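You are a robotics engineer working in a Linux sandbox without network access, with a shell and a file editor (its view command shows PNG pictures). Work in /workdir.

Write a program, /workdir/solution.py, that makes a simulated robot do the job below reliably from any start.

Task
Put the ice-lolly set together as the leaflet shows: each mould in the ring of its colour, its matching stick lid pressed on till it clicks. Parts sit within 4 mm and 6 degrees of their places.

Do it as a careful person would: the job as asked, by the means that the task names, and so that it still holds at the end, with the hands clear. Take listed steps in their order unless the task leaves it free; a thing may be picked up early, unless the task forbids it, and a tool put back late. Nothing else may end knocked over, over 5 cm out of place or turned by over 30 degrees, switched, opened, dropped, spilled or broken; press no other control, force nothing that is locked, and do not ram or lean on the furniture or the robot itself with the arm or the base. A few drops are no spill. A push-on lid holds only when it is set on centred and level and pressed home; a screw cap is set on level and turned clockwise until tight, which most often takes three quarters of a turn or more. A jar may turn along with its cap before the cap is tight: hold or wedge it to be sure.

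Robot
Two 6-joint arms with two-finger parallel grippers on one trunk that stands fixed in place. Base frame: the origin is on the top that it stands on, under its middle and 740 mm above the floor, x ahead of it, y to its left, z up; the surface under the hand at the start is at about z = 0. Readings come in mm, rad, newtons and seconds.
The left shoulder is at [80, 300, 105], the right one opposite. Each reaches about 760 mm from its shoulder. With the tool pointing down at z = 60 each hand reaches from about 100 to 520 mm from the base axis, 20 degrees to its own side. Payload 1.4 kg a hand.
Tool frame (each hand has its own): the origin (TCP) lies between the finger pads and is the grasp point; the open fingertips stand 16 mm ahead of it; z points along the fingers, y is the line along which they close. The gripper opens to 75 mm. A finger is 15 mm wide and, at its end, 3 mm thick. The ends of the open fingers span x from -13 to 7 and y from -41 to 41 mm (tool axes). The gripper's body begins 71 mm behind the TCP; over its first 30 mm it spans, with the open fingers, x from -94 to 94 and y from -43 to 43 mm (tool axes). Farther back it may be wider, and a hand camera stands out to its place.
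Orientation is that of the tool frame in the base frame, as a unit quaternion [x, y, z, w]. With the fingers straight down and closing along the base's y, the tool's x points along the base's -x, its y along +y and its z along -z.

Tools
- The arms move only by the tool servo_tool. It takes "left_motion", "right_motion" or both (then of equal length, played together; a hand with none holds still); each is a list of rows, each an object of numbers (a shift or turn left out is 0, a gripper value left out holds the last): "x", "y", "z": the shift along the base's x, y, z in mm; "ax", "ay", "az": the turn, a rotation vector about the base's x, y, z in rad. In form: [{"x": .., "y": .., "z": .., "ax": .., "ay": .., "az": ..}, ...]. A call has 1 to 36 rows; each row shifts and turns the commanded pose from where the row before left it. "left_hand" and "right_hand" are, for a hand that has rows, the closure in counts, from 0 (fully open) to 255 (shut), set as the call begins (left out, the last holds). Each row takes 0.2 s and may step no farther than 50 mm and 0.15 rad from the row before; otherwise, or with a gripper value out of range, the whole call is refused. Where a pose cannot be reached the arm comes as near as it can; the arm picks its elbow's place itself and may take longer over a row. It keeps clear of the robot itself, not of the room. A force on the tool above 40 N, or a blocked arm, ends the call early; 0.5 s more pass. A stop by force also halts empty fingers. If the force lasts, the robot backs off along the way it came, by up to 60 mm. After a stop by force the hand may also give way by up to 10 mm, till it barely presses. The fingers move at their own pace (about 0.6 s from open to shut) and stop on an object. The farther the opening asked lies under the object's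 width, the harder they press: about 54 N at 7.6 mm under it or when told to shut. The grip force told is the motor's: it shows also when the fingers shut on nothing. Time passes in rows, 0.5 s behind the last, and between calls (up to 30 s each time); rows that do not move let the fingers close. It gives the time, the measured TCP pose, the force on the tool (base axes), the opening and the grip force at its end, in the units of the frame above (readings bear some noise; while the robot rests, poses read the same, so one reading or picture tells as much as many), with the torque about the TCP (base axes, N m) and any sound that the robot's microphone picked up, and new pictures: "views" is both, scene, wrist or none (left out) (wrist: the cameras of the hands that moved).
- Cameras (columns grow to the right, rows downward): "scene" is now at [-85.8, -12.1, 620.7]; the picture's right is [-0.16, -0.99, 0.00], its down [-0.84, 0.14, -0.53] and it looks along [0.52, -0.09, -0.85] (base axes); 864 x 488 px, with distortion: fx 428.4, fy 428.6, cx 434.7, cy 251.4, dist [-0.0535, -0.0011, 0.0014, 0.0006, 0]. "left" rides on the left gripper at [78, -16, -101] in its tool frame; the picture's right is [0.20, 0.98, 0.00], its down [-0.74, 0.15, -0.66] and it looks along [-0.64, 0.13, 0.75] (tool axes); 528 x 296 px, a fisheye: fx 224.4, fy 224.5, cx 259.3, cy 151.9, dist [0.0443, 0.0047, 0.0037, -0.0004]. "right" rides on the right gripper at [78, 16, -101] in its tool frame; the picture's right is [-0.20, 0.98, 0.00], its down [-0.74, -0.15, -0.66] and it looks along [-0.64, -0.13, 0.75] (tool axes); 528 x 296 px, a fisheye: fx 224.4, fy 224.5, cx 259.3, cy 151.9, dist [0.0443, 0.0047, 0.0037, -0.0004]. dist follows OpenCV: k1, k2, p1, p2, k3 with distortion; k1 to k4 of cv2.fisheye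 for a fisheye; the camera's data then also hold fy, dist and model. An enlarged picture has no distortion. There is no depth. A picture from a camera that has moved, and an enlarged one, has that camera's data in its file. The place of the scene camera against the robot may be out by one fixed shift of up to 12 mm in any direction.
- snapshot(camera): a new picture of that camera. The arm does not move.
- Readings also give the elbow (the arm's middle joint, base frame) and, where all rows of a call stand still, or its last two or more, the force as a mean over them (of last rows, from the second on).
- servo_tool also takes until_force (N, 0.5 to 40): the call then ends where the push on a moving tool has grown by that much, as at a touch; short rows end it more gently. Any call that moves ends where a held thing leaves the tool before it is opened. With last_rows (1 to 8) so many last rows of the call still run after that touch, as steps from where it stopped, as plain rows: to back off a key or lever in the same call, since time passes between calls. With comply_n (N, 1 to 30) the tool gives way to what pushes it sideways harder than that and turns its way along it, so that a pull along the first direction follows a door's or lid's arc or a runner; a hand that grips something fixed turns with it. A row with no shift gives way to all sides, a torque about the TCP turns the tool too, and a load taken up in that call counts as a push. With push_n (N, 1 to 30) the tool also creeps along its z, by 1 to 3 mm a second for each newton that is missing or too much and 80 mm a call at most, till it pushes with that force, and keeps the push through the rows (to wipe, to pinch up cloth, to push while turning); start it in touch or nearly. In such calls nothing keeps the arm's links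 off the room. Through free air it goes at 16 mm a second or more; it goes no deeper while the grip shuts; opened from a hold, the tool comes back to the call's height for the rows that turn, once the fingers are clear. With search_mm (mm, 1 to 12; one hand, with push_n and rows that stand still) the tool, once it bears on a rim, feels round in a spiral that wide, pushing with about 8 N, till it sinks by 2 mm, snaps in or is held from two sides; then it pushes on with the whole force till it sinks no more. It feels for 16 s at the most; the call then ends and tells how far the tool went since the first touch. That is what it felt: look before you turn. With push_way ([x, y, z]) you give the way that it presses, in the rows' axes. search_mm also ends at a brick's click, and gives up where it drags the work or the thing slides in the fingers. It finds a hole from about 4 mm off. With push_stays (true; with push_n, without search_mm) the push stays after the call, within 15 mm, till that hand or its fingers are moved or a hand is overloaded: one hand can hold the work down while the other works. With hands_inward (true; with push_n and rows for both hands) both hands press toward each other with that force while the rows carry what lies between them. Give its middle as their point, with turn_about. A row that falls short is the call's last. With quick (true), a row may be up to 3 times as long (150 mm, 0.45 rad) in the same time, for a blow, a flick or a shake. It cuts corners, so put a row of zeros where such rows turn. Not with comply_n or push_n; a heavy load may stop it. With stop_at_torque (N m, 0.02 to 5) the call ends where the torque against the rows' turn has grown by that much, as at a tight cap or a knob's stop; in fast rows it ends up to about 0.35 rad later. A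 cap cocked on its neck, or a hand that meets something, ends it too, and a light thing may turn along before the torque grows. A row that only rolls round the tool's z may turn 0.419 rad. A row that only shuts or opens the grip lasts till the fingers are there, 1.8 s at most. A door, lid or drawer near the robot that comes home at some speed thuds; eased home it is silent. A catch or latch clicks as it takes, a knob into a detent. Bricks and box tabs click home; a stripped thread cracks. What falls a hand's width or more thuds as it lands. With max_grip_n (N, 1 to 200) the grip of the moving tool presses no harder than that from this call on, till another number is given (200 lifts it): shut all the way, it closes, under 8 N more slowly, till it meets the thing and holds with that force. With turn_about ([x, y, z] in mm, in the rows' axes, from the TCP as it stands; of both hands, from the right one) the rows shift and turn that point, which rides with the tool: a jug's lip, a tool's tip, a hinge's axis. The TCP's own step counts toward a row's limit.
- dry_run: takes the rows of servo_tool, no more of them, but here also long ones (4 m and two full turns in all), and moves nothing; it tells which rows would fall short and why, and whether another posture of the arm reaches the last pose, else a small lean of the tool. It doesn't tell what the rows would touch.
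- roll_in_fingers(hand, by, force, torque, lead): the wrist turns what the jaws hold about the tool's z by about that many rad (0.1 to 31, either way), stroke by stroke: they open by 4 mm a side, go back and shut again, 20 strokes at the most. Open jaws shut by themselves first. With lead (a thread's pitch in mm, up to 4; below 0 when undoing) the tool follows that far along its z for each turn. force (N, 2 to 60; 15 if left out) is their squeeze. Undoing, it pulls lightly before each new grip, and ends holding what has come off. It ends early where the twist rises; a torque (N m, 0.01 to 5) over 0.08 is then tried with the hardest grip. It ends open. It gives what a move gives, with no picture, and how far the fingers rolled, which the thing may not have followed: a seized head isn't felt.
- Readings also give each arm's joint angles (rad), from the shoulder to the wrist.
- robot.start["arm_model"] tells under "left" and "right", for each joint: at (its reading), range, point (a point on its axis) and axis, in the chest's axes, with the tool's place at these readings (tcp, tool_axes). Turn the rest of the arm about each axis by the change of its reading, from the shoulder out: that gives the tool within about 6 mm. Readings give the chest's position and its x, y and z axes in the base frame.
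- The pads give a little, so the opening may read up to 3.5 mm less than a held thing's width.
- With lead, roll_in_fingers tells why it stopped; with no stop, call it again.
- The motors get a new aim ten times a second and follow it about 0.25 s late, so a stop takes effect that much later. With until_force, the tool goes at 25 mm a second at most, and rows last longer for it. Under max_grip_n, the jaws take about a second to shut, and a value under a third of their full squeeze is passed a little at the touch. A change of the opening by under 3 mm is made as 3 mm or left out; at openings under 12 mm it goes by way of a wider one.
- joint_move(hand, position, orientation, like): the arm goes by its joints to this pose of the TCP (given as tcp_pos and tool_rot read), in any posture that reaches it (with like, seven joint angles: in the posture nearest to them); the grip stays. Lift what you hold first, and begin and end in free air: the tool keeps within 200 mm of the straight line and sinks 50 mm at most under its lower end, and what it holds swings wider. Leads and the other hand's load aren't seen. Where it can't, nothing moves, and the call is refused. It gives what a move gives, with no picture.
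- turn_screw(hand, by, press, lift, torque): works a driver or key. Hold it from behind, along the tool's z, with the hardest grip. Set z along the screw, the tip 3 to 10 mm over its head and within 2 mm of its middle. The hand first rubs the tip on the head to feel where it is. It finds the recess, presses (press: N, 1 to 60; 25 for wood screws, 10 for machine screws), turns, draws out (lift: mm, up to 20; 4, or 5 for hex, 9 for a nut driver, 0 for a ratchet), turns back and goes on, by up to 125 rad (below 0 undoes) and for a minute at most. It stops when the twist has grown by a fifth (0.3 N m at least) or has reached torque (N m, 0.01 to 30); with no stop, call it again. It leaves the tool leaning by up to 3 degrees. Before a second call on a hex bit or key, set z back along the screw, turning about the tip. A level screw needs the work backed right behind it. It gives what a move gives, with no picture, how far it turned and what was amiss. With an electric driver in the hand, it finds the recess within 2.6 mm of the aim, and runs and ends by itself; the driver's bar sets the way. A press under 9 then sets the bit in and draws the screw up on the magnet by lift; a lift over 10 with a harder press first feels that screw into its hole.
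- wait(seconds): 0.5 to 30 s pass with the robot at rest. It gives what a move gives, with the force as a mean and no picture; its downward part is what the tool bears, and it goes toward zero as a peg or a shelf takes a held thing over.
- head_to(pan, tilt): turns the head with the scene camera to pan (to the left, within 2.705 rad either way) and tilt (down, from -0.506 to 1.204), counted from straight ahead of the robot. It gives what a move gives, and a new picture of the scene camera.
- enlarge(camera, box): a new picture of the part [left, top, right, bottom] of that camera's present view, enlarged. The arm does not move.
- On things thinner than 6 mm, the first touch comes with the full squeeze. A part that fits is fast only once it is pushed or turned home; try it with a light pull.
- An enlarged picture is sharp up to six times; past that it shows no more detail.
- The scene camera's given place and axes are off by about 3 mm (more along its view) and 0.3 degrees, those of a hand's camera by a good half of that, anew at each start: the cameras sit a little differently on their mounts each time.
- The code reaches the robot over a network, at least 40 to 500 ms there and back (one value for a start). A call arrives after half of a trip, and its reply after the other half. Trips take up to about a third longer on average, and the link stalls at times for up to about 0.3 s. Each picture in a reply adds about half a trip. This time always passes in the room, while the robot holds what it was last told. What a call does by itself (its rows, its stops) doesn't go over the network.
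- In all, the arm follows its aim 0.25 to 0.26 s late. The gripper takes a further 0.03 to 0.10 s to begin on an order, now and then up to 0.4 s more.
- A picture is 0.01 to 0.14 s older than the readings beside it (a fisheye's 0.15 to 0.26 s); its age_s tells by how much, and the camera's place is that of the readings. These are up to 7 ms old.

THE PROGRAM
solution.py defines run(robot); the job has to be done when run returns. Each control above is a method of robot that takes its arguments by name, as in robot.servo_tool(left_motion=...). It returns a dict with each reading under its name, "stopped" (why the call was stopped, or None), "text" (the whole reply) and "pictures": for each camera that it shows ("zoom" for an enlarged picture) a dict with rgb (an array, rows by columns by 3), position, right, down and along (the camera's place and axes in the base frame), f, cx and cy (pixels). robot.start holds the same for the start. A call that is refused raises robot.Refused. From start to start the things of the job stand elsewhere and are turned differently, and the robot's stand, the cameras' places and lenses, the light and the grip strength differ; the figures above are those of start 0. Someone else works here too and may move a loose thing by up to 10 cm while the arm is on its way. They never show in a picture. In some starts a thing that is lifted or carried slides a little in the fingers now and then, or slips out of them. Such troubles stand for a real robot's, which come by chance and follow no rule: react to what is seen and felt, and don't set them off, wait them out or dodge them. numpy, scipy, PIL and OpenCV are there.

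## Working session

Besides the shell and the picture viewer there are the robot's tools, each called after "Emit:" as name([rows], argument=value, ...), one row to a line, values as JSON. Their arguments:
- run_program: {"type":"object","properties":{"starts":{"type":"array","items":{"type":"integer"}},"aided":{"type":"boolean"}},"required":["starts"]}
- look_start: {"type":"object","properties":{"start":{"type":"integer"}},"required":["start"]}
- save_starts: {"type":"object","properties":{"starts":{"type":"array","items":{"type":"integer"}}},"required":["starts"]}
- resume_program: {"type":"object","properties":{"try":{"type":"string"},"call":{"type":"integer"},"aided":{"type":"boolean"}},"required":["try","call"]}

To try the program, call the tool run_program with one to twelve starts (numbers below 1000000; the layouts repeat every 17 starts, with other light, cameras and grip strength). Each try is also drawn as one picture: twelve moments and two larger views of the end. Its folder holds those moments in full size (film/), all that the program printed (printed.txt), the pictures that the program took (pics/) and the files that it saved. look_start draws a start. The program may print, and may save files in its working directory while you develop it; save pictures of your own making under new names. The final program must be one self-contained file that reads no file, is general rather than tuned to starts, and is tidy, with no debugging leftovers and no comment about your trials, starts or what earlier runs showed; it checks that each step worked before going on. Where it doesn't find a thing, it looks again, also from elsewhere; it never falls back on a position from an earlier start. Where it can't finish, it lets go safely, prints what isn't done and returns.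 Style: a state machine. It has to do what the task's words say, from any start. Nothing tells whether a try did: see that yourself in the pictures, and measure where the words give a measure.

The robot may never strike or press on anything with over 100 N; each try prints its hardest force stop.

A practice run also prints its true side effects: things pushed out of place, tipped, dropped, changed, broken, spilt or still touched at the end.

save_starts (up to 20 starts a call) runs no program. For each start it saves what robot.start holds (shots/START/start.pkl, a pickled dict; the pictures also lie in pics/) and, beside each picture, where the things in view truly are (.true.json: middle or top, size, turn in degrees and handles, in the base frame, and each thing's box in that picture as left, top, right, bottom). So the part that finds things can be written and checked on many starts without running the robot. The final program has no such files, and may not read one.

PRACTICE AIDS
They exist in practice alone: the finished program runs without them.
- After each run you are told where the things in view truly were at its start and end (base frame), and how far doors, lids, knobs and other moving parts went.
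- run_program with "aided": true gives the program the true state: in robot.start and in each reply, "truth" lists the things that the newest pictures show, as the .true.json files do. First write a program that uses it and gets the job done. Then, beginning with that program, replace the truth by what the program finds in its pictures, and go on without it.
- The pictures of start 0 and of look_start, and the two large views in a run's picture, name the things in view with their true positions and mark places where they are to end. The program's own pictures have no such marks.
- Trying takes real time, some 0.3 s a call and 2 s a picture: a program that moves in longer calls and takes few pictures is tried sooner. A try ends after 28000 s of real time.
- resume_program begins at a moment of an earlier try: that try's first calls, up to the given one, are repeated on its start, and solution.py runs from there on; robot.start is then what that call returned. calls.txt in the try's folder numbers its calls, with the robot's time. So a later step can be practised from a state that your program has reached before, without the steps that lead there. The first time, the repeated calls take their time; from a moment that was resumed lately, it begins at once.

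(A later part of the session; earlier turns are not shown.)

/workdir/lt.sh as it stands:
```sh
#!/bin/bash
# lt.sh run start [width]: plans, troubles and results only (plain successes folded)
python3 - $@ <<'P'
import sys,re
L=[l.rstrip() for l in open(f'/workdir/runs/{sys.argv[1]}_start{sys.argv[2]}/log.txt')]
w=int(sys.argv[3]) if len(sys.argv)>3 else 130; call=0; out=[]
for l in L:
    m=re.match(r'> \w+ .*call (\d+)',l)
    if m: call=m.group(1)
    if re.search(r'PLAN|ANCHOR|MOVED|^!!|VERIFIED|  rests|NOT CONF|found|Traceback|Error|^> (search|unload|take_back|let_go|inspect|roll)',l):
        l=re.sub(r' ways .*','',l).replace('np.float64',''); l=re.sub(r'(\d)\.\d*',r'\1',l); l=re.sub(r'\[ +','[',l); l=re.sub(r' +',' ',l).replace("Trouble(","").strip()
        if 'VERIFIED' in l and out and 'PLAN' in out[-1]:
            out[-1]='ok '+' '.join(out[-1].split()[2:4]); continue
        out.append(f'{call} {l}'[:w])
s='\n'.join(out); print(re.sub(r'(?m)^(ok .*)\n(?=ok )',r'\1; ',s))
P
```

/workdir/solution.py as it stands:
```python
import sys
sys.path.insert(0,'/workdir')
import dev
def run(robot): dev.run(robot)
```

```bash
cd /workdir && cp core.py solution.py; ./lt.sh 054 177 130; echo; ./lt.sh 054 179 130; echo; ./lt.sh 054 182 130
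```

```text
38 PLAN plate [278 -220 13] t0 right w8 lean 0 r0 to SEAT
50 !! seat_plate 'the plate did not go down into its place')
76 !! seat_plate 'the plate did not go down into its place')
97 !! seat_plate 'the plate did not go down into its place')
108 > unload plate call 108
108 !! carry 'the right arm finds no free way')
108 > unload plate call 108
115 rests plate [290 -250 13] t0
ok plate [290; ok yellow mould; ok orange mould; ok red mould; ok purple mould; ok blue mould; ok green mould
299 > inspect yellow lid call 299
299 found yellow lid [475 -448 23 ] t113
302 PLAN yellow lid [475 -448 23 ] t113 right w16 lean 120 r1 to [208 -89 20] t71
319 rests yellow lid [199 -94 15] t70
ok yellow lid; ok orange lid
376 PLAN red lid [319 -420 31] t127 right w43 lean 120 r1 to [426 -110 20] t71
391 MOVED red stick lid [416, -109, 18] -> [414, -115, 18] t 70 call 392
393 rests red lid [418 -111 14] t70
ok red lid
424 PLAN purple lid [608 -533 24] t112 right w43 lean -60 r1 to [133 -152 20] t71
439 MOVED purple stick lid [139, -156, 18] -> [141, -148, 17] t 71 call 440
441 rests purple lid [141 -147 17] t70
444 PLAN purple lid [141 -147 17] t70 right w16 lean 75 r1 to SEAT
458 !! seat_lid 'the purple lid did not go down into its place')
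493 VERIFIED purple lid [349 0 89 ] t0
496 PLAN blue lid [463 -29 24] t113 right w16 lean 112 r1 to [550 -64 20] t71
514 rests blue lid [542 -68 17] t66
517 PLAN blue lid [542 -68 17] t66 left w16 lean 60 r0 to SEAT
521 MOVED leaflet [678, 21, 133] -> [687, 18, 133] t 0 call 522
531 !! seat_lid 'the blue lid did not go down into its place')
564 VERIFIED blue lid [287 12 89 ] t0
ok green lid

39 PLAN plate [226 -481 14] t0 right w8 lean 0 r0 to [260 -567 14 ] t0
55 rests plate [257 -567 14] t0
ok plate [257; ok yellow mould; ok orange mould; ok red mould; ok purple mould; ok blue mould
212 PLAN green mould [447 206 50] t0 left w42 lean 30 r0 to SEAT
221 !! carry 'the left arm was stopped: stopped in row 10 (left hand): the held thing left the tool; the commanded pose is now the
223 found green mould [453 145 50] t0
239 PLAN green mould [453 145 50] t0 left w42 lean 30 r0 to SEAT
257 MOVED blue lolly mould [281, -134, 55] -> [282, -135, 63] t 12 call 258
259 VERIFIED green mould [336 -102 54] t0
262 > inspect yellow lid call 262
262 found yellow lid [518 -626 23] t100
265 PLAN yellow lid [518 -626 23] t100 right w8 lean -120 r0 to [140 -583 21 ] t112
284 rests yellow lid [145 -584 24] t111
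288 PLAN yellow lid [145 -584 24] t111 right w16 lean 75 r1 to SEAT
304 !! seat_lid 'a joint of the right arm is at its stop')
305 !! recover 'the right arm cannot reach that far')
314 > unload yellow lid call 314
323 rests yellow lid [523 -71 15] t74
326 PLAN blue mould [283 -135 60] t14 right w42 lean 30 r0 to SEAT
334 !! seat_mould 'the blue mould cannot be made out in the hand')
354 VERIFIED blue mould [280 -133 54] t0
ok yellow lid
388 PLAN orange lid [352 -418 32] t112 right w8 lean 90 r2 to [312 -464 28] t71
406 rests orange lid [311 -459 23] t70
ok orange lid; ok red lid
468 > inspect purple lid call 468
468 found purple lid [327 -694 25] t114 unsure
471 > inspect purple lid call 471
471 found purple lid [329 -690 25] t113 unsure
474 > inspect purple lid call 474
474 found purple lid [324 -691 24] t112
478 PLAN purple lid [324 -691 24] t112 right w43 lean -90 r1 to [137 -434 20] t71
497 rests purple lid [130 -434 18] t71
ok purple lid; ok blue lid; ok green lid

38 > inspect blue lid call 38
38 found blue lid [438 -197 23] t113 unsure
41 > inspect blue lid call 41
41 found blue lid [438 -197 24 ] t113
44 PLAN blue lid [438 -197 24 ] t113 right w43 lean 120 r1 to [222 -55 20] t71
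60 rests blue lid [217 -61 17] t70
ok plate [256
94 PLAN yellow mould [269 308 50] t1 left w42 lean 45 r0 to SEAT
114 MOVED yellow lolly mould [390, -146, 63] -> [391, -145, 56] t 7 call 115
116 rests yellow mould [391 -145 55] t6
ok yellow mould
137 PLAN orange mould [493 67 42] t1 left w42 lean 30 r0 to SEAT
158 MOVED orange lolly mould [392, -82, 70] -> [392, -80, 55] t 0 call 159
160 VERIFIED orange mould [391 -80 54] t0
ok red mould
190 PLAN purple mould [519 199 50] t1 left w42 lean 45 r0 to SEAT
199 !! carry 'the left arm was stopped: stopped in row 5 (left hand): the held thing left the tool; the commanded pose is now the 
201 found purple mould [463 214 27] t86 unsure
215 > inspect purple mould call 215
215 found purple mould [488 210 44] t54
218 PLAN purple mould [488 210 44] t54 left w42 lean -15 r0 to [215 41 85 ] t0
235 rests purple mould [222 36 44] t13
239 PLAN purple mould [222 36 44] t13 right w42 lean 30 r0 to SEAT
239 found purple mould [220 41 40] t2 unsure
262 VERIFIED purple mould [299 -144 54] t0
ok blue mould
288 PLAN green mould [416 305 50] t0 left w42 lean 30 r0 to SEAT
294 !! grasp 'the left arm was stopped: stopped in row 8 (left hand): the held thing left the tool; the commanded pose is now the 
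304 !! carry 'the green mould is no longer in the hand')
306 found green mould [417 305 50] t1
ok green mould
345 PLAN yellow lid [255 -609 23] t112 right w16 lean 90 r1 to [158 -159 20] t71
366 ANCHOR #368 t739 right off [3 -2 -3] 1d None time: 739 | left_tcp_pos: [290, 299, 624] | left_tool_rot: [0, 0, 0, 0] | left_ft
366 rests yellow lid [153 -166 15] t71
ok yellow lid
400 PLAN orange lid [491 -110 24 ] t113 right w43 lean -90 r1 to [138 -504 20] t71
408 MOVED orange stick lid [486, -108, 24] -> [480, -109, 24] t 112 call 409
418 rests orange lid [141 -501 16] t71
ok orange lid
453 PLAN red lid [707 -523 24 ] t112 right w8 lean -61 r0 to PINCH
465 MOVED red stick lid [704, -522, 24] -> [703, -530, 30] t 100 call 466
468 > unload red lid call 468
477 rests red lid [185 185 20] t115
480 PLAN red lid [185 185 20] t115 right w43 lean -97 r1 to [257 -576 20] t71
499 rests red lid [265 -575 16] t71
ok red lid; ok purple lid; ok blue lid
587 PLAN green lid [384 -629 24 ] t112 right w8 lean 90 r2 to [288 -421 28] t71
607 rests green lid [285 -413 22] t70
ok green lid
```

Emit:
run_program(starts=[189,190,191,192,193,194,195,196,197,198,199,200], aided=false)

```text
start 189: the program ran to its end; ended at 1138 s after 617 calls; force stops 0; side effects: none; picture: runs/055_start189/film.png
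truly, at the start (base frame, mm): steel lolly stand middle [299.0, -79.0, 34.0], turned 76.0 degrees; white rack plate middle [255.0, -432.0, 25.0], turned 83.0 degrees; green lolly mould middle [528.0, 210.0, 51.0], turned -115.0 degrees; purple lolly mould middle [415.0, 225.0, 51.0], turned -90.0 degrees; orange lolly mould middle [511.0, 135.0, 51.0], turned -95.0 degrees; yellow lolly mould middle [266.0, 303.0, 51.0], turned 177.0 degrees; red lolly mould middle [245.0, 218.0, 51.0], turned 81.0 degrees; blue lolly mould middle [330.0, 145.0, 51.0], turned -90.0 degrees; blue stick lid middle [554.0, -152.0, 17.0], turned -128.0 degrees; yellow stick lid middle [494.0, -377.0, 56.0], turned -90.0 degrees; red stick lid middle [552.0, -438.0, 24.0], turned -24.0 degrees; orange stick lid middle [488.0, -110.0, 24.0], turned -173.0 degrees; green stick lid middle [419.0, -378.0, 56.0], turned -90.0 degrees; purple stick lid middle [467.0, -536.0, 24.0], turned -24.0 degrees; left mould board middle [375.0, 225.0, 22.0], turned -90.0 degrees; small teal t-shirt middle [369.0, 449.0, 43.0], its own corners (two of the hem, then the upper outer ends) [[363.0, 514.0, 5.0], [372.0, 456.0, 5.0], [263.0, 413.0, 5.0], [444.0, 502.0, 5.0]], the middle of its top edge [347.0, 403.0, 12.0], 16% lying open
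truly, at the end (base frame, mm): steel lolly stand middle [299.0, -79.0, 34.0], turned 76.0 degrees; white rack plate middle [299.0, -79.0, 67.0], turned 76.0 degrees; green lolly mould middle [330.0, -153.0, 55.0], turned -179.0 degrees; purple lolly mould middle [359.0, -28.0, 55.0], turned -127.0 degrees; orange lolly mould middle [254.0, -68.0, 55.0], turned -141.0 degrees; yellow lolly mould middle [270.0, -6.0, 55.0], turned 56.0 degrees; red lolly mould middle [240.0, -130.0, 55.0], turned -28.0 degrees; blue lolly mould middle [343.0, -91.0, 55.0], turned -130.0 degrees; blue stick lid middle [343.0, -91.0, 89.0], turned -7.0 degrees; yellow stick lid middle [270.0, -6.0, 89.0], turned -30.0 degrees; red stick lid middle [240.0, -130.0, 89.0], turned -94.0 degrees; orange stick lid middle [254.0, -68.0, 89.0], turned -72.0 degrees; green stick lid middle [330.0, -153.0, 89.0], turned -31.0 degrees; purple stick lid middle [359.0, -28.0, 89.0], turned -96.0 degrees
seat_lid: the red lid did not go down into its place
grasp: the fingers closed to 6.3 mm on the purple lid
grasp: the fingers closed to 6.3 mm on the purple lid
grasp: the fingers closed to 6.6 mm on the purple lid

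start 190: the program ran to its end; ended at 895 s after 481 calls; force stops 0; side effects: none; picture: runs/055_start190/film.png
truly, at the start (base frame, mm): steel lolly stand middle [351.0, -1.0, 34.0], turned 169.0 degrees; white rack plate middle [204.0, -303.0, 25.0], turned -90.0 degrees; green lolly mould middle [451.0, 339.0, 51.0], turned -43.0 degrees; purple lolly mould middle [456.0, 230.0, 51.0], turned 78.0 degrees; orange lolly mould middle [419.0, 161.0, 51.0], turned -140.0 degrees; yellow lolly mould middle [189.0, 376.0, 51.0], turned 124.0 degrees; red lolly mould middle [175.0, 234.0, 51.0], turned -69.0 degrees; blue lolly mould middle [280.0, 195.0, 51.0], turned -90.0 degrees; blue stick lid middle [445.0, -156.0, 24.0], turned 114.0 degrees; yellow stick lid middle [573.0, -418.0, 24.0], turned -109.0 degrees; red stick lid middle [404.0, -399.0, 56.0], turned -100.0 degrees; orange stick lid middle [357.0, -229.0, 56.0], turned -100.0 degrees; green stick lid middle [343.0, -308.0, 56.0], turned -100.0 degrees; purple stick lid middle [330.0, -386.0, 56.0], turned -100.0 degrees; right mould board middle [297.0, -300.0, 32.0], turned -100.0 degrees; left mould board middle [325.0, 275.0, 22.0], turned -90.0 degrees
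truly, at the end (base frame, mm): steel lolly stand middle [351.0, -1.0, 34.0], turned 169.0 degrees; white rack plate middle [352.0, -1.0, 67.0], turned 169.0 degrees; green lolly mould middle [424.0, 32.0, 55.0], turned -92.0 degrees; purple lolly mould middle [299.0, 57.0, 55.0], turned 41.0 degrees; orange lolly mould middle [344.0, -45.0, 55.0], turned -176.0 degrees; yellow lolly mould middle [280.0, -33.0, 55.0], turned -25.0 degrees; red lolly mould middle [406.0, -58.0, 55.0], turned 179.0 degrees; blue lolly mould middle [362.0, 43.0, 55.0], turned 6.0 degrees; blue stick lid middle [362.0, 43.0, 89.0], turned 173.0 degrees; yellow stick lid middle [280.0, -33.0, 89.0], turned 45.0 degrees; red stick lid middle [406.0, -58.0, 89.0], turned -44.0 degrees; orange stick lid middle [344.0, -45.0, 89.0], turned -42.0 degrees; green stick lid middle [424.0, 32.0, 89.0], turned 3.0 degrees; purple stick lid middle [299.0, 57.0, 89.0], turned -66.0 degrees
seat_mould: the blue mould cannot be made out in the hand

start 191: the program ran to its end; ended at 1010 s after 467 calls; force stops 0; side effects: none; picture: runs/055_start191/film.png
truly, at the start (base frame, mm): steel lolly stand middle [376.0, -162.0, 34.0], turned -145.0 degrees; white rack plate middle [249.0, -478.0, 25.0], turned 110.0 degrees; green lolly mould middle [415.0, 205.0, 51.0], turned -90.0 degrees; purple lolly mould middle [488.0, 108.0, 51.0], turned -165.0 degrees; orange lolly mould middle [415.0, 45.0, 51.0], turned -90.0 degrees; yellow lolly mould middle [330.0, 205.0, 51.0], turned -90.0 degrees; red lolly mould middle [244.0, 202.0, 51.0], turned -163.0 degrees; blue lolly mould middle [495.0, 181.0, 51.0], turned 52.0 degrees; blue stick lid middle [545.0, -233.0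, 24.0], turned -82.0 degrees; yellow stick lid middle [580.0, -459.0, 17.0], turned 73.0 degrees; red stick lid middle [497.0, -565.0, 56.0], turned -90.0 degrees; orange stick lid middle [422.0, -405.0, 56.0], turned -90.0 degrees; green stick lid middle [422.0, -485.0, 56.0], turned -90.0 degrees; purple stick lid middle [422.0, -565.0, 56.0], turned -90.0 degrees; small teal t-shirt middle [366.0, 349.0, 42.0], its own corners (two of the hem, then the upper outer ends) [[363.0, 414.0, 5.0], [372.0, 356.0, 5.0], [263.0, 313.0, 5.0], [444.0, 402.0, 5.0]], the middle of its top edge [346.0, 303.0, 12.0], 17% lying open; washing basket middle [355.0, 355.0, 45.0], turned 180.0 degrees
truly, at the end (base frame, mm): steel lolly stand middle [376.0, -162.0, 34.0], turned -145.0 degrees; white rack plate middle [377.0, -162.0, 67.0], turned -145.0 degrees; green lolly mould middle [405.0, -88.0, 55.0], turned -100.0 degrees; purple lolly mould middle [298.0, -161.0, 55.0], turned 140.0 degrees; orange lolly mould middle [404.0, -199.0, 55.0], turned -141.0 degrees; yellow lolly mould middle [350.0, -235.0, 55.0], turned -100.0 degrees; red lolly mould middle [457.0, -162.0, 55.0], turned 140.0 degrees; blue lolly mould middle [351.0, -124.0, 55.0], turned -4.0 degrees; blue stick lid middle [351.0, -124.0, 89.0], turned -165.0 degrees; yellow stick lid middle [350.0, -235.0, 89.0], turned -58.0 degrees; red stick lid middle [457.0, -162.0, 89.0], turned -38.0 degrees; orange stick lid middle [404.0, -199.0, 89.0], turned -42.0 degrees; green stick lid middle [405.0, -88.0, 89.0], turned -32.0 degrees; purple stick lid middle [298.0, -161.0, 89.0], turned -1.0 degrees

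start 192: the program ran to its end; ended at 1084 s after 549 calls; force stops 0; side effects: none; picture: runs/055_start192/film.png
truly, at the start (base frame, mm): steel lolly stand middle [373.0, -196.0, 34.0], turned 173.0 degrees; white rack plate middle [242.0, -512.0, 25.0], turned 167.0 degrees; green lolly mould middle [415.0, 205.0, 51.0], turned -90.0 degrees; purple lolly mould middle [415.0, 125.0, 51.0], turned -90.0 degrees; orange lolly mould middle [428.0, -88.0, 23.0], turned -16.0 degrees; yellow lolly mould middle [238.0, 176.0, 51.0], turned -16.0 degrees; red lolly mould middle [206.0, 91.0, 43.0], turned 131.0 degrees; blue lolly mould middle [481.0, 103.0, 51.0], turned -148.0 degrees; blue stick lid middle [497.0, -405.0, 56.0], turned -90.0 degrees; yellow stick lid middle [497.0, -485.0, 56.0], turned -90.0 degrees; red stick lid middle [545.0, -653.0, 24.0], turned -96.0 degrees; orange stick lid middle [514.0, -221.0, 17.0], turned -157.0 degrees; green stick lid middle [422.0, -485.0, 56.0], turned -90.0 degrees; purple stick lid middle [414.0, -651.0, 24.0], turned -130.0 degrees; small teal t-shirt middle [369.0, 349.0, 42.0], its own corners (two of the hem, then the upper outer ends) [[363.0, 414.0, 5.0], [372.0, 356.0, 5.0], [263.0, 313.0, 5.0], [444.0, 402.0, 5.0]], the middle of its top edge [347.0, 303.0, 12.0], 17% lying open; washing basket middle [355.0, 355.0, 45.0], turned 180.0 degrees
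truly, at the end (base frame, mm): steel lolly stand middle [373.0, -196.0, 34.0], turned 173.0 degrees; white rack plate middle [372.0, -196.0, 67.0], turned 173.0 degrees; green lolly mould middle [442.0, -158.0, 55.0], turned -124.0 degrees; purple lolly mould middle [315.0, -144.0, 55.0], turned -107.0 degrees; orange lolly mould middle [368.0, -243.0, 55.0], turned 31.0 degrees; yellow lolly mould middle [303.0, -234.0, 55.0], turned -115.0 degrees; red lolly mould middle [431.0, -249.0, 55.0], turned 73.0 degrees; blue lolly mould middle [378.0, -151.0, 55.0], turned -173.0 degrees; blue stick lid middle [378.0, -151.0, 89.0], turned -54.0 degrees; yellow stick lid middle [303.0, -234.0, 89.0], turned -83.0 degrees; red stick lid middle [431.0, -249.0, 89.0], turned 177.0 degrees; orange stick lid middle [368.0, -243.0, 89.0], turned -139.0 degrees; green stick lid middle [442.0, -158.0, 89.0], turned -44.0 degrees; purple stick lid middle [315.0, -144.0, 89.0], turned 119.0 degrees
reach: the orange lid is not where it was

start 193: the program ran to its end; ended at 1177 s after 598 calls; force stops 0; side effects: none; picture: runs/055_start193/film.png
truly, at the start (base frame, mm): steel lolly stand middle [329.0, 45.0, 34.0], turned -26.0 degrees; white rack plate middle [269.0, -388.0, 25.0], turned -80.0 degrees; green lolly mould middle [483.0, 336.0, 51.0], turned -59.0 degrees; purple lolly mould middle [415.0, 325.0, 51.0], turned -90.0 degrees; orange lolly mould middle [515.0, 208.0, 51.0], turned 155.0 degrees; yellow lolly mould middle [257.0, 266.0, 51.0], turned 123.0 degrees; red lolly mould middle [265.0, 419.0, 51.0], turned -145.0 degrees; blue lolly mould middle [330.0, 245.0, 51.0], turned -90.0 degrees; blue stick lid middle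 [555.0, -106.0, 24.0], turned 81.0 degrees; yellow stick lid middle [482.0, -294.0, 56.0], turned -91.0 degrees; red stick lid middle [414.0, -521.0, 24.0], turned 132.0 degrees; orange stick lid middle [517.0, 31.0, 24.0], turned 2.0 degrees; green stick lid middle [407.0, -293.0, 56.0], turned -91.0 degrees; purple stick lid middle [404.0, -487.0, 24.0], turned -109.0 degrees; right mould board middle [360.0, -292.0, 32.0], turned -91.0 degrees; left mould board middle [375.0, 325.0, 22.0], turned -90.0 degrees
truly, at the end (base frame, mm): steel lolly stand middle [329.0, 45.0, 34.0], turned -26.0 degrees; white rack plate middle [330.0, 45.0, 67.0], turned -26.0 degrees; green lolly mould middle [254.0, 32.0, 55.0], turned -124.0 degrees; purple lolly mould middle [369.0, -23.0, 55.0], turned -135.0 degrees; orange lolly mould middle [349.0, 88.0, 55.0], turned 170.0 degrees; yellow lolly mould middle [408.0, 60.0, 55.0], turned 56.0 degrees; red lolly mould middle [292.0, 115.0, 55.0], turned 85.0 degrees; blue lolly mould middle [311.0, 4.0, 55.0], turned -110.0 degrees; blue stick lid middle [311.0, 4.0, 89.0], turned 81.0 degrees; yellow stick lid middle [408.0, 60.0, 89.0], turned -40.0 degrees; red stick lid middle [292.0, 115.0, 89.0], turned -180.0 degrees; orange stick lid middle [349.0, 88.0, 89.0], turned -142.0 degrees; green stick lid middle [254.0, 32.0, 89.0], turned -32.0 degrees; purple stick lid middle [369.0, -23.0, 89.0], turned 179.0 degrees
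carry: the right arm was stopped: stopped in row 9 (right hand): the held thing left the tool; the commanded pose is now the measured one

start 194: the program ran to its end; ended at 1094 s after 571 calls; force stops 0; side effects: none; picture: runs/055_start194/film.png
truly, at the start (base frame, mm): steel lolly stand middle [295.0, 58.0, 34.0], turned -11.0 degrees; white rack plate middle [278.0, -221.0, 25.0], turned -174.0 degrees; green lolly mould middle [497.0, 408.0, 51.0], turned -141.0 degrees; purple lolly mould middle [485.0, 296.0, 51.0], turned -28.0 degrees; orange lolly mould middle [504.0, 50.0, 43.0], turned 59.0 degrees; yellow lolly mould middle [240.0, 381.0, 51.0], turned 180.0 degrees; red lolly mould middle [246.0, 281.0, 51.0], turned -113.0 degrees; blue lolly mould middle [330.0, 245.0, 51.0], turned -90.0 degrees; blue stick lid middle [463.0, -30.0, 24.0], turned -107.0 degrees; yellow stick lid middle [476.0, -446.0, 24.0], turned -8.0 degrees; red stick lid middle [318.0, -420.0, 32.0], turned -128.0 degrees; orange stick lid middle [439.0, -208.0, 56.0], turned -89.0 degrees; green stick lid middle [440.0, -288.0, 56.0], turned -89.0 degrees; purple stick lid middle [606.0, -534.0, 24.0], turned 64.0 degrees; left mould board middle [375.0, 325.0, 22.0], turned -90.0 degrees; right mould board middle [393.0, -288.0, 32.0], turned -89.0 degrees
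truly, at the end (base frame, mm): steel lolly stand middle [295.0, 58.0, 34.0], turned -11.0 degrees; white rack plate middle [295.0, 59.0, 67.0], turned -11.0 degrees; green lolly mould middle [224.0, 26.0, 55.0], turned 174.0 degrees; purple lolly mould middle [350.0, 2.0, 55.0], turned -83.0 degrees; orange lolly mould middle [304.0, 102.0, 55.0], turned 125.0 degrees; yellow lolly mould middle [367.0, 91.0, 55.0], turned -53.0 degrees; red lolly mould middle [241.0, 115.0, 55.0], turned -46.0 degrees; blue lolly mould middle [287.0, 14.0, 55.0], turned -157.0 degrees; blue stick lid middle [287.0, 14.0, 89.0], turned -81.0 degrees; yellow stick lid middle [367.0, 91.0, 89.0], turned -124.0 degrees; red stick lid middle [241.0, 115.0, 89.0], turned -85.0 degrees; orange stick lid middle [304.0, 102.0, 89.0], turned -29.0 degrees; green stick lid middle [224.0, 26.0, 89.0], turned -29.0 degrees; purple stick lid middle [350.0, 2.0, 89.0], turned -128.0 degrees
carry: the left arm was stopped: stopped in row 6 (left hand): the held thing left the tool; the commanded pose is now the measured one

start 195: the program ran to its end; ended at 1644 s after 786 calls; force stops 0; side effects: none; picture: runs/055_start195/film.png
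truly, at the start (base frame, mm): steel lolly stand middle [361.0, 7.0, 34.0], turned 179.0 degrees; white rack plate middle [265.0, -237.0, 25.0], turned -93.0 degrees; green lolly mould middle [415.0, 405.0, 51.0], turned -90.0 degrees; purple lolly mould middle [511.0, 402.0, 51.0], turned 68.0 degrees; orange lolly mould middle [395.0, 186.0, 51.0], turned -150.0 degrees; yellow lolly mould middle [330.0, 405.0, 51.0], turned -90.0 degrees; red lolly mould middle [258.0, 380.0, 51.0], turned 118.0 degrees; blue lolly mould middle [619.0, 269.0, 18.0], turned -100.0 degrees; blue stick lid middle [543.0, -129.0, 24.0], turned -30.0 degrees; yellow stick lid middle [497.0, -285.0, 56.0], turned -90.0 degrees; red stick lid middle [376.0, -439.0, 24.0], turned -102.0 degrees; orange stick lid middle [450.0, -129.0, 24.0], turned 52.0 degrees; green stick lid middle [494.0, -485.0, 24.0], turned -83.0 degrees; purple stick lid middle [422.0, -365.0, 56.0], turned -90.0 degrees; left mould board middle [375.0, 325.0, 22.0], turned -90.0 degrees; right mould board middle [375.0, -285.0, 32.0], turned -90.0 degrees
truly, at the end (base frame, mm): steel lolly stand middle [361.0, 7.0, 34.0], turned 179.0 degrees; white rack plate middle [360.0, 7.0, 67.0], turned 178.0 degrees; green lolly mould middle [427.0, 50.0, 55.0], turned -137.0 degrees; purple lolly mould middle [298.0, 53.0, 55.0], turned 10.0 degrees; orange lolly mould middle [358.0, -40.0, 55.0], turned 166.0 degrees; yellow lolly mould middle [295.0, -37.0, 55.0], turned -135.0 degrees; red lolly mould middle [423.0, -41.0, 55.0], turned -4.0 degrees; blue lolly mould middle [125.0, 284.0, 18.0], turned 15.0 degrees; blue stick lid middle [543.0, -129.0, 24.0], turned -30.0 degrees; yellow stick lid middle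 [295.0, -37.0, 89.0], turned -49.0 degrees; red stick lid middle [423.0, -41.0, 89.0], turned -171.0 degrees; orange stick lid middle [358.0, -40.0, 89.0], turned -88.0 degrees; green stick lid middle [427.0, 50.0, 89.0], turned -37.0 degrees; purple stick lid middle [298.0, 53.0, 89.0], turned -3.0 degrees
carry: the left arm was stopped: stopped in row 15 (left hand): the held thing left the tool; the commanded pose is now the measured one
choose: no way to take the blue mould
carry: the right arm was stopped: stopped in row 9 (right hand): the held thing left the tool; the commanded pose is now the measured one
carry: the right arm was stopped: stopped in row 35 (right hand): the held thing left the tool; the commanded pose is now the measured one
not done: the blue mould is not in its place
not done: the blue lid is not in its place

start 196: the program ran to its end; ended at 1081 s after 552 calls; force stops 0; side effects: none; picture: runs/055_start196/film.png
truly, at the start (base frame, mm): steel lolly stand middle [303.0, -173.0, 34.0], turned -151.0 degrees; white rack plate middle [226.0, -482.0, 25.0], turned -87.0 degrees; green lolly mould middle [447.0, 206.0, 51.0], turned 13.0 degrees; purple lolly mould middle [499.0, 131.0, 51.0], turned 0.0 degrees; orange lolly mould middle [483.0, 19.0, 51.0], turned 164.0 degrees; yellow lolly mould middle [217.0, 218.0, 51.0], turned 111.0 degrees; red lolly mould middle [209.0, 74.0, 51.0], turned -18.0 degrees; blue lolly mould middle [301.0, 40.0, 51.0], turned -90.0 degrees; blue stick lid middle [471.0, -386.0, 56.0], turned -79.0 degrees; yellow stick lid middle [517.0, -624.0, 23.0], turned 0.0 degrees; red stick lid middle [501.0, -543.0, 56.0], turned -79.0 degrees; orange stick lid middle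 [352.0, -418.0, 32.0], turned -98.0 degrees; green stick lid middle [412.0, -478.0, 56.0], turned -79.0 degrees; purple stick lid middle [324.0, -690.0, 24.0], turned -30.0 degrees; small teal t-shirt middle [369.0, 349.0, 42.0], its own corners (two of the hem, then the upper outer ends) [[363.0, 414.0, 5.0], [372.0, 356.0, 5.0], [263.0, 313.0, 5.0], [444.0, 402.0, 5.0]], the middle of its top edge [347.0, 303.0, 12.0], 17% lying open; washing basket middle [355.0, 355.0, 45.0], turned 180.0 degrees
truly, at the end (base frame, mm): steel lolly stand middle [303.0, -173.0, 34.0], turned -151.0 degrees; white rack plate middle [304.0, -172.0, 67.0], turned -151.0 degrees; green lolly mould middle [338.0, -100.0, 55.0], turned 20.0 degrees; purple lolly mould middle [226.0, -163.0, 55.0], turned -47.0 degrees; orange lolly mould middle [327.0, -213.0, 55.0], turned 130.0 degrees; yellow lolly mould middle [270.0, -243.0, 55.0], turned 14.0 degrees; red lolly mould middle [382.0, -182.0, 55.0], turned -69.0 degrees; blue lolly mould middle [282.0, -132.0, 55.0], turned -76.0 degrees; blue stick lid middle [282.0, -132.0, 89.0], turned -6.0 degrees; yellow stick lid middle [270.0, -243.0, 89.0], turned -41.0 degrees; red stick lid middle [382.0, -182.0, 89.0], turned -30.0 degrees; orange stick lid middle [327.0, -213.0, 89.0], turned 117.0 degrees; green stick lid middle [338.0, -100.0, 89.0], turned -8.0 degrees; purple stick lid middle [226.0, -163.0, 89.0], turned 33.0 degrees

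start 197: the program ran to its end; ended at 1090 s after 572 calls; force stops 0; side effects: none; picture: runs/055_start197/film.png
truly, at the start (base frame, mm): steel lolly stand middle [381.0, -77.0, 34.0], turned -90.0 degrees; white rack plate middle [293.0, -456.0, 25.0], turned 95.0 degrees; green lolly mould middle [510.0, 287.0, 51.0], turned 130.0 degrees; purple lolly mould middle [418.0, 208.0, 51.0], turned -91.0 degrees; orange lolly mould middle [517.0, 84.0, 51.0], turned 88.0 degrees; yellow lolly mould middle [228.0, 231.0, 51.0], turned 62.0 degrees; red lolly mould middle [202.0, 157.0, 43.0], turned -93.0 degrees; blue lolly mould middle [625.0, 216.0, 18.0], turned -100.0 degrees; blue stick lid middle [484.0, -303.0, 56.0], turned -82.0 degrees; yellow stick lid middle [496.0, -382.0, 56.0], turned -82.0 degrees; red stick lid middle [491.0, -595.0, 24.0], turned -5.0 degrees; orange stick lid middle [413.0, -217.0, 24.0], turned 75.0 degrees; green stick lid middle [421.0, -393.0, 56.0], turned -82.0 degrees; purple stick lid middle [507.0, -635.0, 24.0], turned 158.0 degrees; left mould board middle [378.0, 209.0, 22.0], turned -91.0 degrees; small teal t-shirt middle [369.0, 449.0, 43.0], its own corners (two of the hem, then the upper outer ends) [[363.0, 514.0, 5.0], [372.0, 456.0, 5.0], [263.0, 413.0, 5.0], [444.0, 502.0, 5.0]], the middle of its top edge [347.0, 403.0, 12.0], 16% lying open
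truly, at the end (base frame, mm): steel lolly stand middle [381.0, -77.0, 34.0], turned -90.0 degrees; white rack plate middle [382.0, -77.0, 67.0], turned -90.0 degrees; green lolly mould middle [337.0, -14.0, 55.0], turned 75.0 degrees; purple lolly mould middle [335.0, -142.0, 55.0], turned -106.0 degrees; orange lolly mould middle [429.0, -77.0, 55.0], turned 67.0 degrees; yellow lolly mould middle [427.0, -141.0, 55.0], turned 15.0 degrees; red lolly mould middle [427.0, -15.0, 55.0], turned -105.0 degrees; blue lolly mould middle [336.0, -77.0, 55.0], turned 178.0 degrees; blue stick lid middle [336.0, -77.0, 89.0], turned -34.0 degrees; yellow stick lid middle [427.0, -141.0, 89.0], turned -46.0 degrees; red stick lid middle [427.0, -15.0, 89.0], turned -14.0 degrees; orange stick lid middle [429.0, -77.0, 89.0], turned 78.0 degrees; green stick lid middle [337.0, -14.0, 89.0], turned -5.0 degrees; purple stick lid middle [335.0, -142.0, 89.0], turned 16.0 degrees
carry: the right arm was stopped: stopped in row 6 (right hand): the held thing left the tool; the commanded pose is now the measured one

start 198: the program ran to its end; ended at 1092 s after 552 calls; force stops 0; side effects: lo yellow is still touched; picture: runs/055_start198/film.png
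truly, at the start (base frame, mm): steel lolly stand middle [242.0, -74.0, 34.0], turned -75.0 degrees; white rack plate middle [244.0, -461.0, 25.0], turned 92.0 degrees; green lolly mould middle [473.0, 265.0, 51.0], turned 66.0 degrees; purple lolly mould middle [462.0, 153.0, 51.0], turned 137.0 degrees; orange lolly mould middle [383.0, 18.0, 19.0], turned 158.0 degrees; yellow lolly mould middle [173.0, 278.0, 51.0], turned 92.0 degrees; red lolly mould middle [178.0, 201.0, 51.0], turned 129.0 degrees; blue lolly mould middle [280.0, 145.0, 51.0], turned -90.0 degrees; blue stick lid middle [458.0, -150.0, 24.0], turned 158.0 degrees; yellow stick lid middle [499.0, -639.0, 24.0], turned -79.0 degrees; red stick lid middle [443.0, -446.0, 56.0], turned -90.0 degrees; orange stick lid middle [321.0, -273.0, 32.0], turned -21.0 degrees; green stick lid middle [367.0, -366.0, 56.0], turned -90.0 degrees; purple stick lid middle [368.0, -446.0, 56.0], turned -90.0 degrees; left mould board middle [325.0, 225.0, 22.0], turned -90.0 degrees; small teal t-shirt middle [319.0, 449.0, 43.0], its own corners (two of the hem, then the upper outer ends) [[313.0, 514.0, 5.0], [322.0, 456.0, 5.0], [213.0, 413.0, 5.0], [394.0, 502.0, 5.0]], the middle of its top edge [297.0, 403.0, 12.0], 16% lying open
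truly, at the end (base frame, mm): steel lolly stand middle [242.0, -74.0, 34.0], turned -75.0 degrees; white rack plate middle [242.0, -74.0, 67.0], turned -75.0 degrees; green lolly mould middle [182.0, -24.0, 55.0], turned 4.0 degrees; purple lolly mould middle [215.0, -148.0, 55.0], turned 85.0 degrees; orange lolly mould middle [286.0, -63.0, 55.0], turned -4.0 degrees; yellow lolly mould middle [141.0, 270.0, 34.0], turned 98.0 degrees; red lolly mould middle [270.0, -1.0, 55.0], turned 130.0 degrees; blue lolly mould middle [199.0, -85.0, 55.0], turned -124.0 degrees; blue stick lid middle [199.0, -85.0, 89.0], turned -174.0 degrees; yellow stick lid middle [499.0, -639.0, 24.0], turned -79.0 degrees; red stick lid middle [270.0, -1.0, 89.0], turned -20.0 degrees; orange stick lid middle [286.0, -63.0, 89.0], turned 117.0 degrees; green stick lid middle [182.0, -24.0, 89.0], turned -4.0 degrees; purple stick lid middle [215.0, -148.0, 89.0], turned 14.0 degrees
seat_plate: the plate did not go down into its place
carry: the right arm was stopped: stopped in row 1 (right hand): the held thing left the tool; the commanded pose is now the measured one
reach: the left arm was stopped: leant on
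survey: the left arm was stopped: leant on
choose: no way to take the yellow mould
choose: no way to take the yellow mould
choose: no way to take the yellow mould
carry: the left arm finds no free way
check: the left arm finds no free way
not done: the yellow mould is not in its place
not done: the yellow lid is not in its place

start 199: the program ran to its end; ended at 1327 s after 532 calls; force stops 0; side effects: none; picture: runs/055_start199/film.png
truly, at the start (base frame, mm): steel lolly stand middle [345.0, -80.0, 34.0], turned -90.0 degrees; white rack plate middle [256.0, -379.0, 25.0], turned 84.0 degrees; green lolly mould middle [415.0, 305.0, 51.0], turned -90.0 degrees; purple lolly mould middle [518.0, 199.0, 51.0], turned 50.0 degrees; orange lolly mould middle [492.0, 67.0, 43.0], turned 174.0 degrees; yellow lolly mould middle [269.0, 308.0, 51.0], turned 119.0 degrees; red lolly mould middle [265.0, 199.0, 51.0], turned -87.0 degrees; blue lolly mould middle [330.0, 145.0, 51.0], turned -90.0 degrees; blue stick lid middle [437.0, -198.0, 24.0], turned 158.0 degrees; yellow stick lid middle [255.0, -610.0, 24.0], turned -100.0 degrees; red stick lid middle [704.0, -522.0, 24.0], turned -65.0 degrees; orange stick lid middle [490.0, -110.0, 24.0], turned -109.0 degrees; green stick lid middle [384.0, -629.0, 24.0], turned 145.0 degrees; purple stick lid middle [422.0, -465.0, 56.0], turned -90.0 degrees; left mould board middle [375.0, 225.0, 22.0], turned -90.0 degrees; right mould board middle [375.0, -385.0, 32.0], turned -90.0 degrees
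truly, at the end (base frame, mm): steel lolly stand middle [345.0, -80.0, 34.0], turned -90.0 degrees; white rack plate middle [346.0, -81.0, 67.0], turned -90.0 degrees; green lolly mould middle [300.0, -16.0, 55.0], turned -137.0 degrees; purple lolly mould middle [301.0, -144.0, 55.0], turned -11.0 degrees; orange lolly mould middle [392.0, -80.0, 55.0], turned 155.0 degrees; yellow lolly mould middle [390.0, -144.0, 55.0], turned 15.0 degrees; red lolly mould middle [392.0, -15.0, 55.0], turned -75.0 degrees; blue lolly mould middle [300.0, -82.0, 55.0], turned -105.0 degrees; blue stick lid middle [300.0, -82.0, 89.0], turned 38.0 degrees; yellow stick lid middle [390.0, -144.0, 89.0], turned -3.0 degrees; red stick lid middle [392.0, -15.0, 89.0], turned 38.0 degrees; orange stick lid middle [392.0, -80.0, 89.0], turned -151.0 degrees; green stick lid middle [300.0, -16.0, 89.0], turned -144.0 degrees; purple stick lid middle [301.0, -144.0, 89.0], turned -37.0 degrees

start 200: the program ran to its end; ended at 1250 s after 594 calls; force stops 0; side effects: none; picture: runs/055_start200/film.png
truly, at the start (base frame, mm): steel lolly stand middle [326.0, 43.0, 34.0], turned 178.0 degrees; white rack plate middle [235.0, -321.0, 25.0], turned -99.0 degrees; green lolly mould middle [468.0, 426.0, 51.0], turned 84.0 degrees; purple lolly mould middle [489.0, 337.0, 51.0], turned -72.0 degrees; orange lolly mould middle [499.0, 78.0, 43.0], turned -37.0 degrees; yellow lolly mould middle [276.0, 425.0, 51.0], turned 176.0 degrees; red lolly mould middle [254.0, 342.0, 51.0], turned -24.0 degrees; blue lolly mould middle [315.0, 136.0, 25.0], turned 127.0 degrees; blue stick lid middle [498.0, -104.0, 24.0], turned -131.0 degrees; yellow stick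 lid middle [418.0, -324.0, 32.0], turned -131.0 degrees; red stick lid middle [493.0, -397.0, 56.0], turned -94.0 degrees; orange stick lid middle [374.0, -185.0, 32.0], turned 92.0 degrees; green stick lid middle [357.0, -392.0, 32.0], turned -71.0 degrees; purple stick lid middle [418.0, -392.0, 56.0], turned -94.0 degrees; right mould board middle [377.0, -309.0, 32.0], turned -94.0 degrees; left mould board middle [375.0, 325.0, 22.0], turned -90.0 degrees
truly, at the end (base frame, mm): steel lolly stand middle [326.0, 43.0, 34.0], turned 178.0 degrees; white rack plate middle [325.0, 44.0, 67.0], turned 178.0 degrees; green lolly mould middle [392.0, 88.0, 55.0], turned 8.0 degrees; purple lolly mould middle [264.0, 93.0, 55.0], turned -137.0 degrees; orange lolly mould middle [324.0, -3.0, 55.0], turned -49.0 degrees; yellow lolly mould middle [261.0, 1.0, 55.0], turned 69.0 degrees; red lolly mould middle [388.0, -4.0, 55.0], turned -12.0 degrees; blue lolly mould middle [327.0, 89.0, 55.0], turned -166.0 degrees; blue stick lid middle [327.0, 89.0, 89.0], turned -124.0 degrees; yellow stick lid middle [261.0, 1.0, 89.0], turned -25.0 degrees; red stick lid middle [388.0, -4.0, 89.0], turned -34.0 degrees; orange stick lid middle [324.0, -3.0, 89.0], turned -170.0 degrees; green stick lid middle [392.0, 88.0, 89.0], turned -148.0 degrees; purple stick lid middle [264.0, 93.0, 89.0], turned -59.0 degrees
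carry: the right arm was stopped: stopped in row 13 (right hand): the held thing left the tool; the commanded pose is now the measured one
carry: the right arm was stopped: stopped in row 34 (right hand): the held thing left the tool; the commanded pose is now the measured one
```

View /workdir/runs/055_start198/film.png

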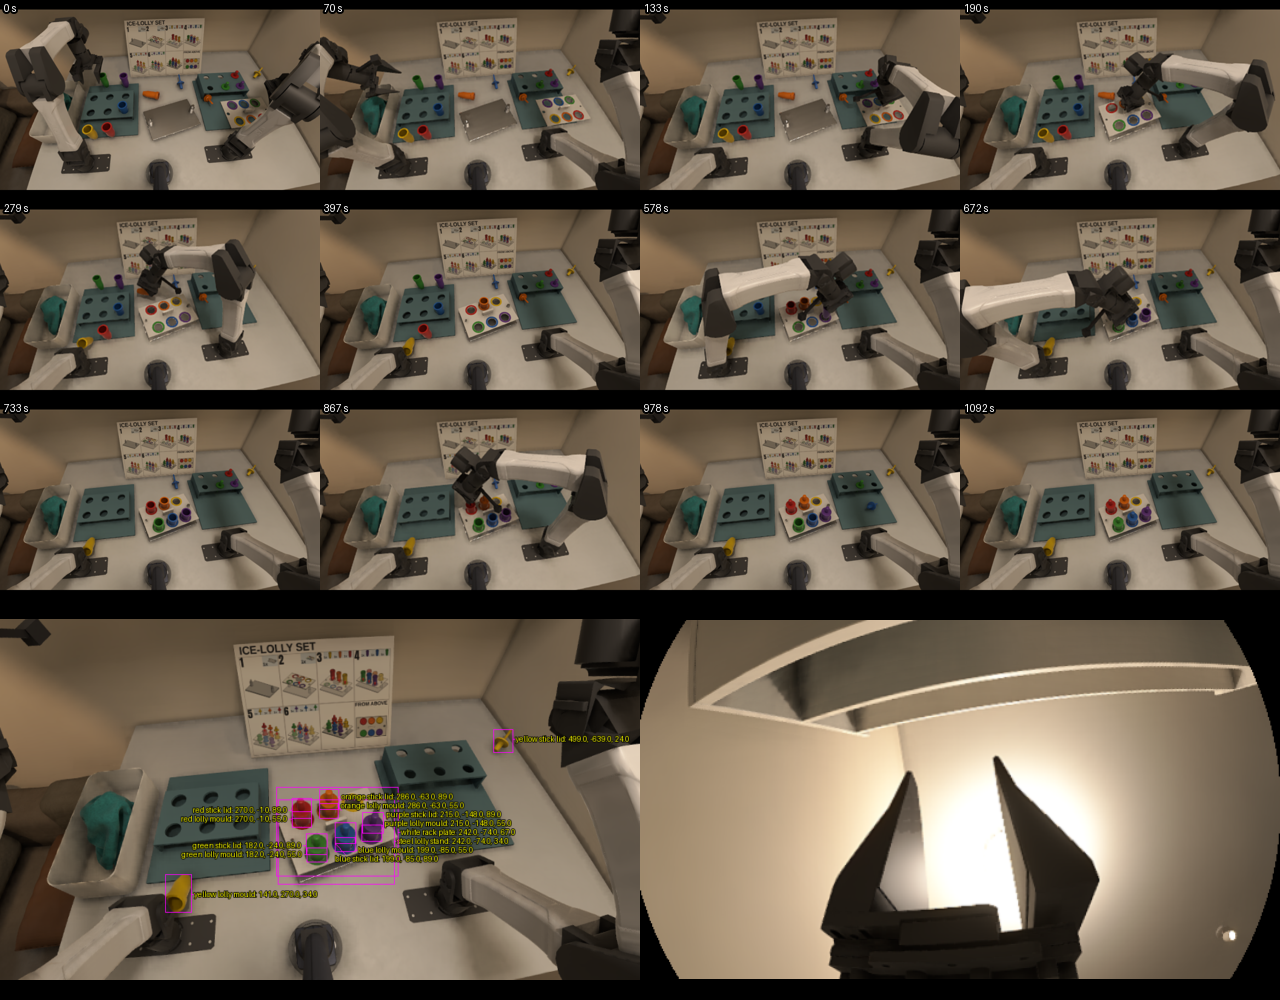

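```bash
cd /workdir; ls runs/055_start198 runs/055_start198/film; cat runs/055_start198/printed.txt; wc runs/055_start198/calls.txt; sed -n 1,5p runs/055_start198/calls.txt | cut -c1-300
```

```text
runs/055_start198:
calls.txt
film
film.png
pics
printed.txt
solution.py

runs/055_start198/film:
00_0s.png
01_70s.png
02_133s.png
03_190s.png
04_279s.png
05_397s.png
06_578s.png
07_672s.png
08_733s.png
09_867s.png
10_978s.png
11_1092s.png
seat_plate: the plate did not go down into its place
carry: the right arm was stopped: stopped in row 1 (right hand): the held thing left the tool; the commanded pose is now the measured one
reach: the left arm was stopped: leant on
survey: the left arm was stopped: leant on
choose: no way to take the yellow mould
choose: no way to take the yellow mould
choose: no way to take the yellow mould
carry: the left arm finds no free way
check: the left arm finds no free way
not done: the yellow mould is not in its place
not done: the yellow lid is not in its place
  552  2208 12025 runs/055_start198/calls.txt
1 7.5 s servo_tool
2 15.3 s servo_tool
3 18.0 s servo_tool
4 19.1 s head_to
5 19.3 s enlarge
```

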